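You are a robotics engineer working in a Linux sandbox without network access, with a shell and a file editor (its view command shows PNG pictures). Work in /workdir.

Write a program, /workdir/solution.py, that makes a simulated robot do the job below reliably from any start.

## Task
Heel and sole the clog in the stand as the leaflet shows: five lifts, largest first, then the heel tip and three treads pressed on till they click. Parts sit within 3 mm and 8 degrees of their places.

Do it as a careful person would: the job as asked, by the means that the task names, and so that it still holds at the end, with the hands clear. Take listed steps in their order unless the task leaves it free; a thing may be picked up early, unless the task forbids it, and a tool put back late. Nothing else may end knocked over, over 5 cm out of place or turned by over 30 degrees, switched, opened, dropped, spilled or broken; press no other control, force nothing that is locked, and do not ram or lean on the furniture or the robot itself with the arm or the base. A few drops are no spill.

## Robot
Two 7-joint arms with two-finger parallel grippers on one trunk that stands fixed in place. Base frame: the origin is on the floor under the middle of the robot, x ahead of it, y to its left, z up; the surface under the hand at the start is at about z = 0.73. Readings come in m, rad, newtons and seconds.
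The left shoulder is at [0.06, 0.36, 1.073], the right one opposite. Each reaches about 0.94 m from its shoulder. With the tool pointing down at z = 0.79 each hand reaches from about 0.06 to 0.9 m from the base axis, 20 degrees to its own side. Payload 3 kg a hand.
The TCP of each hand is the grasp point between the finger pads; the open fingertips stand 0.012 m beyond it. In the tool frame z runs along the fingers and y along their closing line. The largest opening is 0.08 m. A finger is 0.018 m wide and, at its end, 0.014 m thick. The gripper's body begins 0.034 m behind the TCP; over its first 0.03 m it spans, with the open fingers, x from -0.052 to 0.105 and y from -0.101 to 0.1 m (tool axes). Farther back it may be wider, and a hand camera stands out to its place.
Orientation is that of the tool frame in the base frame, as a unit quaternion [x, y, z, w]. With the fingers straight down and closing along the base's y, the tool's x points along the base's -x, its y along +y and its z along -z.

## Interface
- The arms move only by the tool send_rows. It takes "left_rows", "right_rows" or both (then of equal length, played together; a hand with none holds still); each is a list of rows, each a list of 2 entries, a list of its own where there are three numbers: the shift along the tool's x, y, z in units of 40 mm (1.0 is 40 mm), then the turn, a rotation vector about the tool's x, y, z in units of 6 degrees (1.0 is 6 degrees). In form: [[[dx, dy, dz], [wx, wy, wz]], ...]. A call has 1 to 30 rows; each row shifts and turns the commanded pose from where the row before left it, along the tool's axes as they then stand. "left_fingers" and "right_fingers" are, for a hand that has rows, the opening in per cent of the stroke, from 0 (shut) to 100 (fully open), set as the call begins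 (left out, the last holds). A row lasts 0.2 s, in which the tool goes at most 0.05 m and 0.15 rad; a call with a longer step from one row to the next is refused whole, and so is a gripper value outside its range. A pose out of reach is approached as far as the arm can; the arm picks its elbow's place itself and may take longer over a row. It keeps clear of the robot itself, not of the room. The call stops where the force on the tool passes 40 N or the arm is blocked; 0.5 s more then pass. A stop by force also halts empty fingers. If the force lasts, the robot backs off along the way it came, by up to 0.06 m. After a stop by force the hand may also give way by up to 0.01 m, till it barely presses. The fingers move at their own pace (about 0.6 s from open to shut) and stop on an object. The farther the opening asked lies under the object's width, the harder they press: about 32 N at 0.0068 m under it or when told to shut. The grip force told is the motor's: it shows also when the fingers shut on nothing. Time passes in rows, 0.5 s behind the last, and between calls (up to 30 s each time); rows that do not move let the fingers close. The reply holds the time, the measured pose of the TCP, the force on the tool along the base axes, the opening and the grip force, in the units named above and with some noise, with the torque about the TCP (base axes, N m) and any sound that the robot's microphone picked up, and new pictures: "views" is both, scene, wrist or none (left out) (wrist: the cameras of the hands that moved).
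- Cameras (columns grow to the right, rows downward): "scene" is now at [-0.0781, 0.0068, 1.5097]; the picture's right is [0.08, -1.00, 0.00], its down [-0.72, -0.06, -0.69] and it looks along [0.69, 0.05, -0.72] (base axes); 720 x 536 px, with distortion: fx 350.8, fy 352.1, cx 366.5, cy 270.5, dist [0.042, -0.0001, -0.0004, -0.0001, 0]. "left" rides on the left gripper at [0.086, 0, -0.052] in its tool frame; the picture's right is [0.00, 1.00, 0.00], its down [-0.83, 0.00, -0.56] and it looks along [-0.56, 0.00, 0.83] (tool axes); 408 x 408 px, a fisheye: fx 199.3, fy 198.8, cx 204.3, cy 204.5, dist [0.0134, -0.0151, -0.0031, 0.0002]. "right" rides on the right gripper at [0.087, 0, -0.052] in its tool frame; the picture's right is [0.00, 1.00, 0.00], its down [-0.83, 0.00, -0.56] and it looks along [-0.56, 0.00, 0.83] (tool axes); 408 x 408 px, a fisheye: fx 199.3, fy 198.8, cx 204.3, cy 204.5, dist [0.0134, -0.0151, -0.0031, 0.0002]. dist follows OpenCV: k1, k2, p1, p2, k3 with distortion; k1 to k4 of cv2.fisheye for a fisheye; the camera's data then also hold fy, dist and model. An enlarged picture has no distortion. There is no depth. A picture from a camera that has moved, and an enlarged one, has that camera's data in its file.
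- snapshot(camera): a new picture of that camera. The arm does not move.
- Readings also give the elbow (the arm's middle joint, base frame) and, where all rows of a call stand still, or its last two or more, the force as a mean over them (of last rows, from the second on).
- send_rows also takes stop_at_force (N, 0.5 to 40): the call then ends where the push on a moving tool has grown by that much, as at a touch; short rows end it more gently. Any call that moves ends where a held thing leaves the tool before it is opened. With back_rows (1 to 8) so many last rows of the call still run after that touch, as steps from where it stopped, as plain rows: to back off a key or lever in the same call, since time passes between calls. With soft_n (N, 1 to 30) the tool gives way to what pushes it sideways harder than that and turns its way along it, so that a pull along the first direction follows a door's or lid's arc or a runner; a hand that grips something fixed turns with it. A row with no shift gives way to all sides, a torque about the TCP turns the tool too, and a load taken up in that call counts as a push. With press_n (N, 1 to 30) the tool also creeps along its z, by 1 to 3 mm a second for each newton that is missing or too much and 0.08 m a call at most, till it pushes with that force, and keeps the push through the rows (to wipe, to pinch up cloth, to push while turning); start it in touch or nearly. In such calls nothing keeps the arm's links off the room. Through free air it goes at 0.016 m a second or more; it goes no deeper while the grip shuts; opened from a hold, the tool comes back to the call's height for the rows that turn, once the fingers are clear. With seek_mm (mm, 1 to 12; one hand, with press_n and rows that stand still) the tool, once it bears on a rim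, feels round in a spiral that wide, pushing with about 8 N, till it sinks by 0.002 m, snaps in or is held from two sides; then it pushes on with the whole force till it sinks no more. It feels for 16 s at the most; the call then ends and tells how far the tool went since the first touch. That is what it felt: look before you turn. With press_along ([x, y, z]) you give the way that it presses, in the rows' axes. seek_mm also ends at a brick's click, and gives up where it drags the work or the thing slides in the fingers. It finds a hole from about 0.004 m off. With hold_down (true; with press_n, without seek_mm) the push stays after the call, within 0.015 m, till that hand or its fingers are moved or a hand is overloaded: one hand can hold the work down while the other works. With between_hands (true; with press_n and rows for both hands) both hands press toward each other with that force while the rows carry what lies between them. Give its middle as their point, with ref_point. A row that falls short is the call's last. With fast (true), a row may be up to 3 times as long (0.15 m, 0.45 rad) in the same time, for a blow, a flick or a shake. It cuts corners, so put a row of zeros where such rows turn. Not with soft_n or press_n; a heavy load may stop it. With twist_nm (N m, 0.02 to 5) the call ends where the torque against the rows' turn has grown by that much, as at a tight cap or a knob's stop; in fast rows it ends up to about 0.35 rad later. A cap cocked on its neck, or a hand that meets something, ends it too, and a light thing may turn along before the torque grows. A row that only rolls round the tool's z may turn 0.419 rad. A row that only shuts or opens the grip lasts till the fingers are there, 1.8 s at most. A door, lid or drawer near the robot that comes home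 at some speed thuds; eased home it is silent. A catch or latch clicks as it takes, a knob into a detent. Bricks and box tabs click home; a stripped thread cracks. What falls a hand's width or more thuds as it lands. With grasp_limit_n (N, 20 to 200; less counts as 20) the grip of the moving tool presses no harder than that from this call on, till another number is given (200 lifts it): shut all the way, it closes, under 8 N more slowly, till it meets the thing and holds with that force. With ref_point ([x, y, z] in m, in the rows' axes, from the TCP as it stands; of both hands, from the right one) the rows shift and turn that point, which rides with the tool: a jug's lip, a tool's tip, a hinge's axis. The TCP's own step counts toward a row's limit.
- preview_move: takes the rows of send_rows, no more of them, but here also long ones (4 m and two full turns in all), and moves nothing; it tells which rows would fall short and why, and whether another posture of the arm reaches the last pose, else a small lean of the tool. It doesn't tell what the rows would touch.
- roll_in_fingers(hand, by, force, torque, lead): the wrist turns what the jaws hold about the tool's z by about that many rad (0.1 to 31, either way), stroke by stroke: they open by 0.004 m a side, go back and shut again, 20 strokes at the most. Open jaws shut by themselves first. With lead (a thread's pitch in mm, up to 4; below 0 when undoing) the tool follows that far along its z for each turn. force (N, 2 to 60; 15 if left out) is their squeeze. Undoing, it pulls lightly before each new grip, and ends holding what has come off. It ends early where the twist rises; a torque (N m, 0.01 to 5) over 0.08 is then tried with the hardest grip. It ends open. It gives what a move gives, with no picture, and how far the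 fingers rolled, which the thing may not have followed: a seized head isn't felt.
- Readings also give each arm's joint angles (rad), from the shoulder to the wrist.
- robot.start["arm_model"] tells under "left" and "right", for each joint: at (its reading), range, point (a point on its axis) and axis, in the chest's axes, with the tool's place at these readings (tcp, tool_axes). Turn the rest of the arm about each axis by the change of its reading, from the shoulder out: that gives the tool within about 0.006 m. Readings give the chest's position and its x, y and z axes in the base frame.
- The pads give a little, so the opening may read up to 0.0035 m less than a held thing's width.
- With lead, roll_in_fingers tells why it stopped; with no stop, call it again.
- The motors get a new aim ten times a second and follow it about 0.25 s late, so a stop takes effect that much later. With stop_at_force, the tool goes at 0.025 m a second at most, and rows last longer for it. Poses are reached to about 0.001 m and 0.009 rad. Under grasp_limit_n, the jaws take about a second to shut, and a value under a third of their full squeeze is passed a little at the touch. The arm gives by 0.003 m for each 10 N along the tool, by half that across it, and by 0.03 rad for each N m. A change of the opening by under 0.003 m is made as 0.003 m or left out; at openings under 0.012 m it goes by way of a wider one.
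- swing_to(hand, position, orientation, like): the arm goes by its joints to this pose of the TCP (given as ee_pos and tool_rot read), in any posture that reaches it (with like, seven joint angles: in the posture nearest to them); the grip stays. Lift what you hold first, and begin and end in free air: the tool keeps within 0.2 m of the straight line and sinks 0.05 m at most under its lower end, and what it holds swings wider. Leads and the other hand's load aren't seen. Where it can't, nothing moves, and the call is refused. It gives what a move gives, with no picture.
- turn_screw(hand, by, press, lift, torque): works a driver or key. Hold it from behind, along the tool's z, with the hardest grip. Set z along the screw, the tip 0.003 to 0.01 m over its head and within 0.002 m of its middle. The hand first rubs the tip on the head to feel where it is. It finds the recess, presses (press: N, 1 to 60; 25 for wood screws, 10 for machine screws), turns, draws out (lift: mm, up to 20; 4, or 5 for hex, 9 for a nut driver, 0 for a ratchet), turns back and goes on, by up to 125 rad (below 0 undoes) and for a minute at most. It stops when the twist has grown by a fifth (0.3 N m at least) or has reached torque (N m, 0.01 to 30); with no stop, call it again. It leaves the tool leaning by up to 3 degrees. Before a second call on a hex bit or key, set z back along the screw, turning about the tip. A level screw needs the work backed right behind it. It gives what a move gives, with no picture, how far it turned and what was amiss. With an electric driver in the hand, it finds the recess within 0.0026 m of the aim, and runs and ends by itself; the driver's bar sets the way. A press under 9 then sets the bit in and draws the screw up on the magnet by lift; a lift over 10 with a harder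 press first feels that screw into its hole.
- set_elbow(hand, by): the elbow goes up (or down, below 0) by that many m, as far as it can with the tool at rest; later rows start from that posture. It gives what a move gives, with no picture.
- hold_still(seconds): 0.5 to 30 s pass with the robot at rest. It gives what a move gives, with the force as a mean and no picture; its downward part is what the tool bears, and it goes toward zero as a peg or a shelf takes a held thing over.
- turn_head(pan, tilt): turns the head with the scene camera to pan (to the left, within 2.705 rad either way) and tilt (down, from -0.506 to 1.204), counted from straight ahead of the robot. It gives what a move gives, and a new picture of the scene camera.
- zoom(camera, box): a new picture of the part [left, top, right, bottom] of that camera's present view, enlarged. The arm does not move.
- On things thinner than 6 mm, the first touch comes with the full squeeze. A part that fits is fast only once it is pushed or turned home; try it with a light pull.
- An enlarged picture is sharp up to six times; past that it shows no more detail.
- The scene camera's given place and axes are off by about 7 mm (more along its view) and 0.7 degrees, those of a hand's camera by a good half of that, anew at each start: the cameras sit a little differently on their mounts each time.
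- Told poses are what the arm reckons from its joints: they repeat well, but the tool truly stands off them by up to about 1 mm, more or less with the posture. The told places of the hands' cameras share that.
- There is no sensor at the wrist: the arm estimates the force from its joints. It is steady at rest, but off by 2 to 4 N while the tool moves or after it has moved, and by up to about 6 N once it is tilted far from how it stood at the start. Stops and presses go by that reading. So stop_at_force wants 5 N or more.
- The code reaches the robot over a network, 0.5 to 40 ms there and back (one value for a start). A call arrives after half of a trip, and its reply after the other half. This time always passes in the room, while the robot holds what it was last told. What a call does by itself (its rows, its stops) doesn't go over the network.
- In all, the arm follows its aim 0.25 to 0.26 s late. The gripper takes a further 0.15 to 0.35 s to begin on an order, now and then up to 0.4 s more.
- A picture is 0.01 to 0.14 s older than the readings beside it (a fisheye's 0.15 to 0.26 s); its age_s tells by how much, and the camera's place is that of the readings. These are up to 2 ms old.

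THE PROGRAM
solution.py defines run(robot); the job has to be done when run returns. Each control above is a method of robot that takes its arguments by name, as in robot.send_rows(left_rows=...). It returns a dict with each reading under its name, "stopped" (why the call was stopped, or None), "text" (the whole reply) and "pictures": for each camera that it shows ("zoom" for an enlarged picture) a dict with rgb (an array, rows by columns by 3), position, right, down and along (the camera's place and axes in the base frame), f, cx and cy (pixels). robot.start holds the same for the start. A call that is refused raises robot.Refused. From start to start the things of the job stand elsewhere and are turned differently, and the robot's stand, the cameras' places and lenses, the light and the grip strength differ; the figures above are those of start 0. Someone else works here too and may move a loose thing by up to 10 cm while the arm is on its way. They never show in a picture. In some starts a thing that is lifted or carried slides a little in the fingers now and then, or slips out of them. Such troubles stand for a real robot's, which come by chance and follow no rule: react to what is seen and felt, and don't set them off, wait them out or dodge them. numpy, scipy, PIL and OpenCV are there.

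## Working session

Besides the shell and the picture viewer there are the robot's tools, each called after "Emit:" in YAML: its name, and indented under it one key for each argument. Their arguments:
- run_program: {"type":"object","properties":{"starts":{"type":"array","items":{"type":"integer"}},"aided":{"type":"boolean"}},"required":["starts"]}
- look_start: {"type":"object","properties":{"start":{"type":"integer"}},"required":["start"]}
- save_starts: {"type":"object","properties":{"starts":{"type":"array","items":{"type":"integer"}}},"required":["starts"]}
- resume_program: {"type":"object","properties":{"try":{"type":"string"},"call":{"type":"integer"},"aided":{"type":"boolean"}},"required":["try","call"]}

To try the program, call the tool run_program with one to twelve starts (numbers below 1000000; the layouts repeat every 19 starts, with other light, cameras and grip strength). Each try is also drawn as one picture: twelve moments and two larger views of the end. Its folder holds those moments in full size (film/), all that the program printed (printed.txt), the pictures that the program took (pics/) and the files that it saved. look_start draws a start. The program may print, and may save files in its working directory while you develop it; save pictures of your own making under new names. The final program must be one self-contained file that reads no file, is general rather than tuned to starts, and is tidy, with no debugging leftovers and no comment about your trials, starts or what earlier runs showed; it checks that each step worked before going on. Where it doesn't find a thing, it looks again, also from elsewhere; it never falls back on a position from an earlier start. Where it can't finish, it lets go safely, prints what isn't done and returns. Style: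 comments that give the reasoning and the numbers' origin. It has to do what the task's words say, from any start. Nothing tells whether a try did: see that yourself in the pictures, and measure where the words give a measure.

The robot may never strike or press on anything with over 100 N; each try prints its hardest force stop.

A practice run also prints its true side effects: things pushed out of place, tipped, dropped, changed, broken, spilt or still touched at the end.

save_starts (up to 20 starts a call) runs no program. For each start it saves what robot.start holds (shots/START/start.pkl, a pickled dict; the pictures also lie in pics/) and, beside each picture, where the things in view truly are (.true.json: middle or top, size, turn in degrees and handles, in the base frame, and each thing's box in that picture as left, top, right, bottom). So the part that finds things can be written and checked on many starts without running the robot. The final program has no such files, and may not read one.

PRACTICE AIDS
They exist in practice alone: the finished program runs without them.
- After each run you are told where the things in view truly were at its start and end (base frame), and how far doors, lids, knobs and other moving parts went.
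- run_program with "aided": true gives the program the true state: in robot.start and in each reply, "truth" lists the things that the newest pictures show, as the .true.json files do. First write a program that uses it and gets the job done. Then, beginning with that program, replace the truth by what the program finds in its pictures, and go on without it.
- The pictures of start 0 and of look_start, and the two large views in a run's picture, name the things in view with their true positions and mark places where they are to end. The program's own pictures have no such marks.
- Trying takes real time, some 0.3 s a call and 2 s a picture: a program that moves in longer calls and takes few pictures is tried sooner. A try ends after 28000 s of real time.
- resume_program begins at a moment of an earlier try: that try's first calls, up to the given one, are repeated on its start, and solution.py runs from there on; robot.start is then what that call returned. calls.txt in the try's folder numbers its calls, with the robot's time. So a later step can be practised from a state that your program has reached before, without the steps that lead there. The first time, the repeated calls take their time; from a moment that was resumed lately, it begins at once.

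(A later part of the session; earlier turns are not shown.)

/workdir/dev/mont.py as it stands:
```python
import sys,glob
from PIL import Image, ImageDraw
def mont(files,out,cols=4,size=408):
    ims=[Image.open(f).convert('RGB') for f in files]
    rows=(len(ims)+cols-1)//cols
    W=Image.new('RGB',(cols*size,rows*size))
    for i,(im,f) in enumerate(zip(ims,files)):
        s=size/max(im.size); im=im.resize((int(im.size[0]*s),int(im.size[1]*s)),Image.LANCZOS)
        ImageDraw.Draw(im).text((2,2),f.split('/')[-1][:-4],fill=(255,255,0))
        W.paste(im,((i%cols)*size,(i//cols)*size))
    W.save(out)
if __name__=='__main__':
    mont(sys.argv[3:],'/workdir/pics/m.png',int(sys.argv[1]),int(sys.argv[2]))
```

View /workdir/pics/m.png

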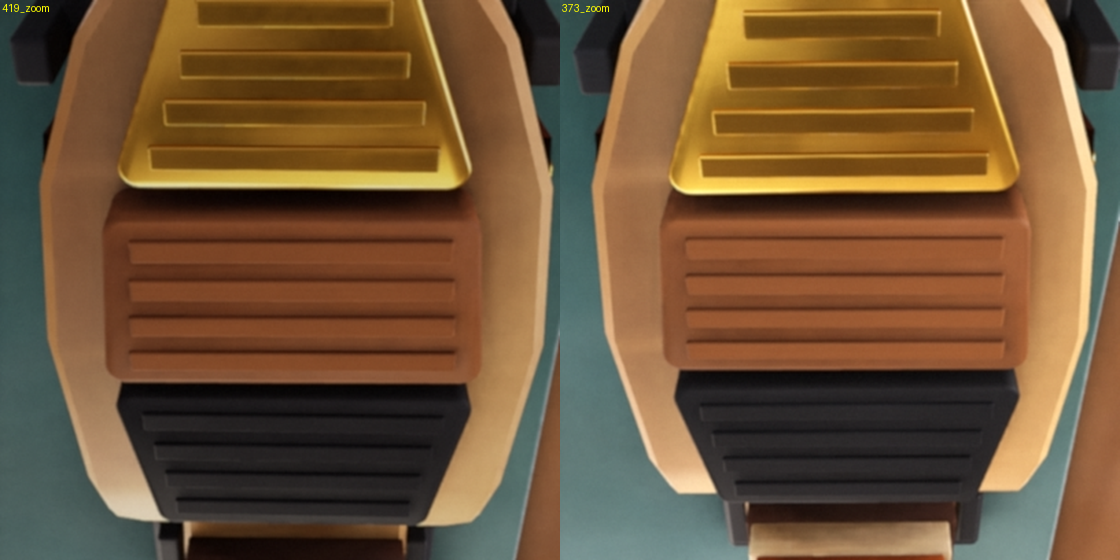

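Emit:
run_program:
  starts: [5012,5013,5014,5015,5016,5017,5018]

```text
start 5012: the program ran to its end; ended at 687 s after 314 calls; force stops 0; side effects: none; picture: runs/059_start5012/film.png
truly, at the start (base frame, m): largest heel lift middle [0.662, 0.138, 0.741], turned -82.0 degrees; large heel lift middle [0.504, 0.264, 0.741], turned 39.0 degrees; medium heel lift middle [0.49, 0.073, 0.739], turned -2.0 degrees; small heel lift middle [0.695, 0.008, 0.741], turned -29.0 degrees; smallest heel lift middle [0.71, 0.254, 0.741], turned 57.0 degrees; black heel tip middle [0.733, -0.101, 0.741], turned 36.0 degrees; ball tread middle [0.404, -0.171, 0.735], turned 16.0 degrees; front tread middle [0.485, -0.417, 0.739], turned -126.0 degrees; toe plate middle [0.601, -0.318, 0.741], turned 169.0 degrees; unfinished wooden clog middle [0.575, -0.07, 0.792], turned -90.0 degrees; green shorts middle [0.746, 0.462, 0.763], its own corners (two of the hem, then the upper outer ends) [[0.7, 0.473, 0.731], [0.709, 0.344, 0.731], [0.814, 0.344, 0.736], [0.839, 0.493, 0.732]], the middle of its top edge [0.766, 0.387, 0.731], 18% lying open; finished wooden clog middle [0.702, -0.295, 0.778], turned -90.0 degrees; iron shoe stand middle [0.575, -0.07, 0.774], turned -90.0 degrees; teal work mat middle [0.63, -0.07, 0.733], turned -90.0 degrees
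truly, at the end (base frame, m): largest heel lift middle [0.577, 0.021, 0.781], turned -90.0 degrees; large heel lift middle [0.577, 0.02, 0.791], turned -90.0 degrees; medium heel lift middle [0.577, 0.019, 0.801], turned -90.0 degrees; small heel lift middle [0.577, 0.017, 0.811], turned -90.0 degrees; smallest heel lift middle [0.577, 0.016, 0.821], turned -90.0 degrees; black heel tip middle [0.576, 0.015, 0.832], turned -89.0 degrees; ball tread middle [0.576, -0.098, 0.831], turned -90.0 degrees; front tread middle [0.576, -0.132, 0.831], turned -91.0 degrees; toe plate middle [0.576, -0.166, 0.831], turned -90.0 degrees; green shorts middle [0.746, 0.462, 0.763], its own corners (two of the hem, then the upper outer ends) [[0.7, 0.473, 0.731], [0.709, 0.344, 0.731], [0.814, 0.344, 0.736], [0.839, 0.493, 0.732]], the middle of its top edge [0.766, 0.387, 0.731], 18% lying open; finished wooden clog middle [0.702, -0.295, 0.778], turned -90.0 degrees
Done: all nine parts are on the clog.

start 5013: the program ran to its end; ended at 606 s after 295 calls; force stops 0; side effects: none; picture: runs/059_start5013/film.png
truly, at the start (base frame, m): largest heel lift middle [0.719, 0.201, 0.741], turned 100.0 degrees; large heel lift middle [0.611, 0.257, 0.741], turned -122.0 degrees; medium heel lift middle [0.49, 0.278, 0.74], turned 117.0 degrees; small heel lift middle [0.705, 0.1, 0.741], turned -96.0 degrees; smallest heel lift middle [0.731, 0.311, 0.741], turned -115.0 degrees; black heel tip middle [0.75, -0.034, 0.741], turned 171.0 degrees; ball tread middle [0.458, -0.206, 0.735], turned 143.0 degrees; front tread middle [0.517, -0.393, 0.739], turned -180.0 degrees; toe plate middle [0.62, -0.432, 0.735], turned -103.0 degrees; unfinished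 wooden clog middle [0.575, -0.02, 0.792], turned -90.0 degrees; finished wooden clog middle [0.702, -0.245, 0.778], turned -90.0 degrees; iron shoe stand middle [0.575, -0.02, 0.774], turned -90.0 degrees; teal work mat middle [0.63, -0.02, 0.733], turned -90.0 degrees; clog leaflet middle [0.894, -0.047, 0.863], turned -91.0 degrees
truly, at the end (base frame, m): largest heel lift middle [0.576, 0.07, 0.781], turned -90.0 degrees; large heel lift middle [0.576, 0.069, 0.791], turned -90.0 degrees; medium heel lift middle [0.576, 0.068, 0.801], turned -90.0 degrees; small heel lift middle [0.576, 0.067, 0.811], turned -90.0 degrees; smallest heel lift middle [0.576, 0.066, 0.821], turned -90.0 degrees; black heel tip middle [0.576, 0.065, 0.832], turned -90.0 degrees; ball tread middle [0.576, -0.048, 0.831], turned -90.0 degrees; front tread middle [0.576, -0.082, 0.831], turned -90.0 degrees; toe plate middle [0.576, -0.116, 0.831], turned -90.0 degrees; green shorts middle [0.746, 0.512, 0.763], its own corners (two of the hem, then the upper outer ends) [[0.7, 0.523, 0.731], [0.709, 0.394, 0.731], [0.814, 0.394, 0.736], [0.839, 0.543, 0.732]], the middle of its top edge [0.766, 0.437, 0.731], 18% lying open
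Done: all nine parts are on the clog.

start 5014: the program ran to its end; ended at 692 s after 328 calls; force stops 0; side effects: none; picture: runs/059_start5014/film.png
truly, at the start (base frame, m): largest heel lift middle [0.788, 0.28, 0.741], turned -95.0 degrees; large heel lift middle [0.541, 0.291, 0.74], turned -119.0 degrees; medium heel lift middle [0.535, 0.099, 0.739], turned 6.0 degrees; small heel lift middle [0.717, 0.162, 0.741], turned -128.0 degrees; smallest heel lift middle [0.68, 0.355, 0.741], turned -88.0 degrees; black heel tip middle [0.742, 0.018, 0.741], turned 137.0 degrees; ball tread middle [0.478, -0.08, 0.735], turned -115.0 degrees; front tread middle [0.609, -0.107, 0.741], turned 6.0 degrees; toe plate middle [0.673, -0.095, 0.741], turned 168.0 degrees; unfinished wooden clog middle [0.625, 0.08, 0.792], turned -90.0 degrees; iron shoe stand middle [0.625, 0.08, 0.774], turned -90.0 degrees
truly, at the end (base frame, m): largest heel lift middle [0.626, 0.169, 0.781], turned -90.0 degrees; large heel lift middle [0.626, 0.168, 0.791], turned -90.0 degrees; medium heel lift middle [0.626, 0.167, 0.801], turned -91.0 degrees; small heel lift middle [0.627, 0.166, 0.811], turned -90.0 degrees; smallest heel lift middle [0.626, 0.165, 0.821], turned -90.0 degrees; black heel tip middle [0.626, 0.164, 0.832], turned -90.0 degrees; ball tread middle [0.626, 0.051, 0.831], turned -90.0 degrees; front tread middle [0.626, 0.017, 0.831], turned -90.0 degrees; toe plate middle [0.626, -0.017, 0.831], turned -90.0 degrees
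Done: all nine parts are on the clog.

start 5015: the program ran to its end; ended at 644 s after 298 calls; force stops 0; side effects: none; picture: runs/059_start5015/film.png
truly, at the start (base frame, m): largest heel lift middle [0.66, 0.123, 0.741], turned -82.0 degrees; large heel lift middle [0.558, 0.273, 0.741], turned -45.0 degrees; medium heel lift middle [0.548, 0.141, 0.741], turned -94.0 degrees; small heel lift middle [0.666, -0.051, 0.741], turned 81.0 degrees; smallest heel lift middle [0.773, 0.166, 0.739], turned 0.0 degrees; black heel tip middle [0.743, -0.082, 0.741], turned 64.0 degrees; ball tread middle [0.532, -0.258, 0.741], turned 135.0 degrees; front tread middle [0.56, -0.452, 0.738], turned -150.0 degrees; toe plate middle [0.412, -0.325, 0.735], turned -95.0 degrees; unfinished wooden clog middle [0.575, -0.07, 0.792], turned -90.0 degrees; finished wooden clog middle [0.702, -0.295, 0.778], turned -90.0 degrees; iron shoe stand middle [0.575, -0.07, 0.774], turned -90.0 degrees; teal work mat middle [0.63, -0.07, 0.733], turned -90.0 degrees; green shorts middle [0.746, 0.462, 0.763], its own corners (two of the hem, then the upper outer ends) [[0.7, 0.473, 0.731], [0.709, 0.344, 0.731], [0.814, 0.344, 0.736], [0.839, 0.493, 0.732]], the middle of its top edge [0.766, 0.387, 0.731], 18% lying open; clog leaflet middle [0.901, -0.122, 0.863], turned -91.0 degrees
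truly, at the end (base frame, m): largest heel lift middle [0.576, 0.021, 0.781], turned -90.0 degrees; large heel lift middle [0.576, 0.02, 0.791], turned -90.0 degrees; medium heel lift middle [0.576, 0.019, 0.801], turned -90.0 degrees; small heel lift middle [0.576, 0.018, 0.811], turned -90.0 degrees; smallest heel lift middle [0.577, 0.017, 0.821], turned -90.0 degrees; black heel tip middle [0.576, 0.016, 0.832], turned -90.0 degrees; ball tread middle [0.576, -0.097, 0.831], turned -90.0 degrees; front tread middle [0.576, -0.131, 0.831], turned -90.0 degrees; toe plate middle [0.576, -0.165, 0.831], turned -90.0 degrees; finished wooden clog middle [0.702, -0.295, 0.778], turned -90.0 degrees; green shorts middle [0.746, 0.462, 0.763], its own corners (two of the hem, then the upper outer ends) [[0.7, 0.473, 0.731], [0.709, 0.344, 0.731], [0.814, 0.344, 0.736], [0.839, 0.493, 0.732]], the middle of its top edge [0.766, 0.387, 0.731], 18% lying open
toe plate: the right arm falls short of its goal; trying again
Done: all nine parts are on the clog.

start 5016: the program ran to its end; ended at 647 s after 308 calls; force stops 0; side effects: none; picture: runs/059_start5016/film.png
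truly, at the start (base frame, m): largest heel lift middle [0.71, 0.223, 0.741], turned -82.0 degrees; large heel lift middle [0.543, 0.323, 0.74], turned 98.0 degrees; medium heel lift middle [0.611, 0.227, 0.741], turned -51.0 degrees; small heel lift middle [0.733, 0.031, 0.741], turned -156.0 degrees; smallest heel lift middle [0.741, 0.381, 0.741], turned -8.0 degrees; black heel tip middle [0.783, 0.251, 0.741], turned -10.0 degrees; ball tread middle [0.529, -0.12, 0.738], turned 88.0 degrees; front tread middle [0.665, -0.302, 0.741], turned -161.0 degrees; toe plate middle [0.657, -0.158, 0.741], turned 101.0 degrees; unfinished wooden clog middle [0.625, 0.03, 0.792], turned -90.0 degrees; finished wooden clog middle [0.752, -0.195, 0.778], turned -90.0 degrees; iron shoe stand middle [0.625, 0.03, 0.774], turned -90.0 degrees
truly, at the end (base frame, m): largest heel lift middle [0.626, 0.121, 0.781], turned -90.0 degrees; large heel lift middle [0.626, 0.12, 0.791], turned -90.0 degrees; medium heel lift middle [0.626, 0.119, 0.801], turned -92.0 degrees; small heel lift middle [0.626, 0.117, 0.811], turned -90.0 degrees; smallest heel lift middle [0.626, 0.117, 0.821], turned -90.0 degrees; black heel tip middle [0.626, 0.116, 0.832], turned -90.0 degrees; ball tread middle [0.626, 0.002, 0.831], turned -90.0 degrees; front tread middle [0.626, -0.032, 0.831], turned -90.0 degrees; toe plate middle [0.626, -0.066, 0.831], turned -90.0 degrees
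Done: all nine parts are on the clog.

start 5017: the program ran to its end; ended at 842 s after 398 calls; force stops 0; side effects: none; picture: runs/059_start5017/film.png
truly, at the start (base frame, m): largest heel lift middle [0.768, -0.061, 0.741], turned -97.0 degrees; large heel lift middle [0.844, 0.181, 0.741], turned -163.0 degrees; medium heel lift middle [0.661, 0.057, 0.741], turned -174.0 degrees; small heel lift middle [0.846, -0.083, 0.741], turned -94.0 degrees; smallest heel lift middle [0.63, 0.2, 0.741], turned 40.0 degrees; black heel tip middle [0.793, -0.166, 0.741], turned 70.0 degrees; ball tread middle [0.537, -0.363, 0.735], turned -131.0 degrees; front tread middle [0.651, -0.488, 0.74], turned -130.0 degrees; toe plate middle [0.678, -0.361, 0.741], turned -174.0 degrees; unfinished wooden clog middle [0.675, -0.12, 0.792], turned -90.0 degrees; iron shoe stand middle [0.675, -0.12, 0.774], turned -90.0 degrees; finished wooden clog middle [0.802, -0.345, 0.778], turned -90.0 degrees; teal work mat middle [0.73, -0.12, 0.733], turned -90.0 degrees
truly, at the end (base frame, m): largest heel lift middle [0.676, -0.029, 0.781], turned -90.0 degrees; large heel lift middle [0.677, -0.03, 0.791], turned -90.0 degrees; medium heel lift middle [0.677, -0.031, 0.801], turned -90.0 degrees; small heel lift middle [0.677, -0.032, 0.811], turned -89.0 degrees; smallest heel lift middle [0.677, -0.034, 0.821], turned -90.0 degrees; black heel tip middle [0.677, -0.035, 0.832], turned -90.0 degrees; ball tread middle [0.676, -0.148, 0.831], turned -90.0 degrees; front tread middle [0.676, -0.182, 0.831], turned -90.0 degrees; toe plate middle [0.676, -0.216, 0.831], turned -90.0 degrees
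small lift: it sits on top of its posts; trying again
small lift: it is not on its place; trying again
Done: all nine parts are on the clog.

start 5018: the program ran to its end; ended at 811 s after 354 calls; force stops 0; side effects: none; picture: runs/059_start5018/film.png
truly, at the start (base frame, m): largest heel lift middle [0.71, 0.073, 0.741], turned -82.0 degrees; large heel lift middle [0.572, 0.252, 0.739], turned 3.0 degrees; medium heel lift middle [0.62, 0.071, 0.741], turned -85.0 degrees; small heel lift middle [0.736, -0.07, 0.741], turned 7.0 degrees; smallest heel lift middle [0.539, 0.116, 0.739], turned 131.0 degrees; black heel tip middle [0.779, -0.183, 0.741], turned -114.0 degrees; ball tread middle [0.645, -0.499, 0.739], turned 135.0 degrees; front tread middle [0.472, -0.415, 0.735], turned -165.0 degrees; toe plate middle [0.561, -0.43, 0.741], turned -142.0 degrees; unfinished wooden clog middle [0.625, -0.12, 0.792], turned -90.0 degrees; iron shoe stand middle [0.625, -0.12, 0.774], turned -90.0 degrees; finished wooden clog middle [0.752, -0.345, 0.778], turned -90.0 degrees
truly, at the end (base frame, m): largest heel lift middle [0.626, -0.029, 0.781], turned -90.0 degrees; large heel lift middle [0.626, -0.031, 0.791], turned -90.0 degrees; medium heel lift middle [0.626, -0.031, 0.801], turned -89.0 degrees; small heel lift middle [0.626, -0.033, 0.811], turned -90.0 degrees; smallest heel lift middle [0.626, -0.033, 0.821], turned -91.0 degrees; black heel tip middle [0.626, -0.035, 0.832], turned -90.0 degrees; ball tread middle [0.626, -0.148, 0.831], turned -90.0 degrees; front tread middle [0.626, -0.182, 0.831], turned -90.0 degrees; toe plate middle [0.626, -0.216, 0.831], turned -90.0 degrees
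heel tip: there was no room for the hand round it; trying again
heel tip: there was no room for the hand round it; trying again
ball tread: it has moved; trying again
Done: all nine parts are on the clog.
```

```bash
cd /workdir; cmp solution.py runs/059_start5018/solution.py && cmp solution.py runs/058_start5000/solution.py && echo same; cat runs/05[89]_start50*/printed.txt | sed -E 's/^[a-z ]+(lift|tip|tread|plate): //; s/stopped in row [0-9]+ \([a-z ]+\): //' | sort | uniq -c; grep -l 'left the tool' runs/05[89]_start50*/printed.txt | wc -l; grep -c zoom runs/059_start5017/calls.txt; ls runs/059_start5017/pics | grep zoom.png | sed -n 19,42p | tr '\n' ' '; python3 dev/mont.py 6 210 $(ls runs/059_start5017/pics/*zoom.png | sed -n 22,45p)
```

```text
same
     19 Done: all nine parts are on the clog.
     10 it has moved; trying again
      1 it is not on its place; trying again
      4 it sits on top of its posts; trying again
      1 the hands do not get together; trying again
     12 the held thing left the tool; the commanded pose is now the measured one; trying again
      1 the right arm falls short of its goal; trying again
      2 there was no room for the hand round it; trying again
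7
82
137_zoom.png 143_zoom.png 146_zoom.png 147_zoom.png 149_zoom.png 159_zoom.png 162_zoom.png 168_zoom.png 175_zoom.png 184_zoom.png 189_zoom.png 196_zoom.png 198_zoom.png 199_zoom.png 201_zoom.png 211_zoom.png 212_zoom.png 214_zoom.png 222_zoom.png 232_zoom.png 234_zoom.png 243_zoom.png 253_zoom.png 257_zoom.png 
```

View /workdir/pics/m.png

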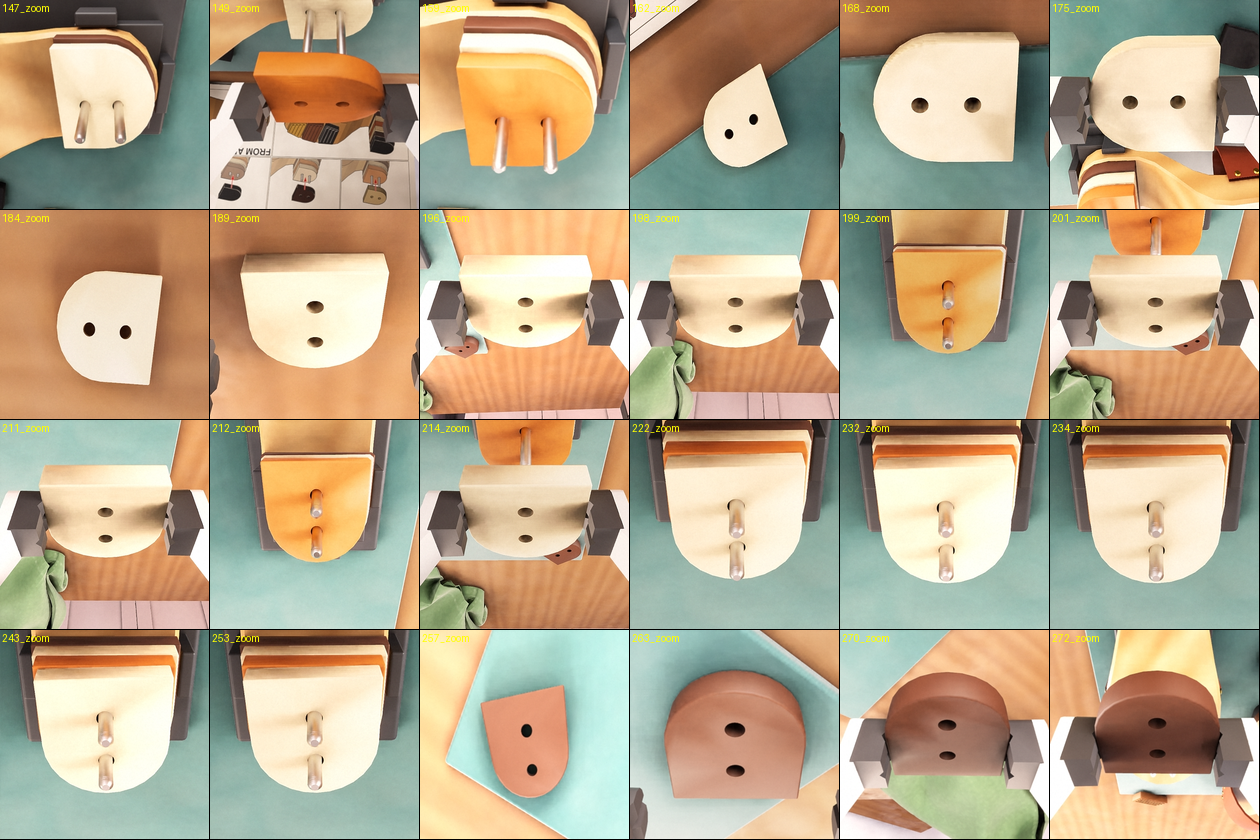

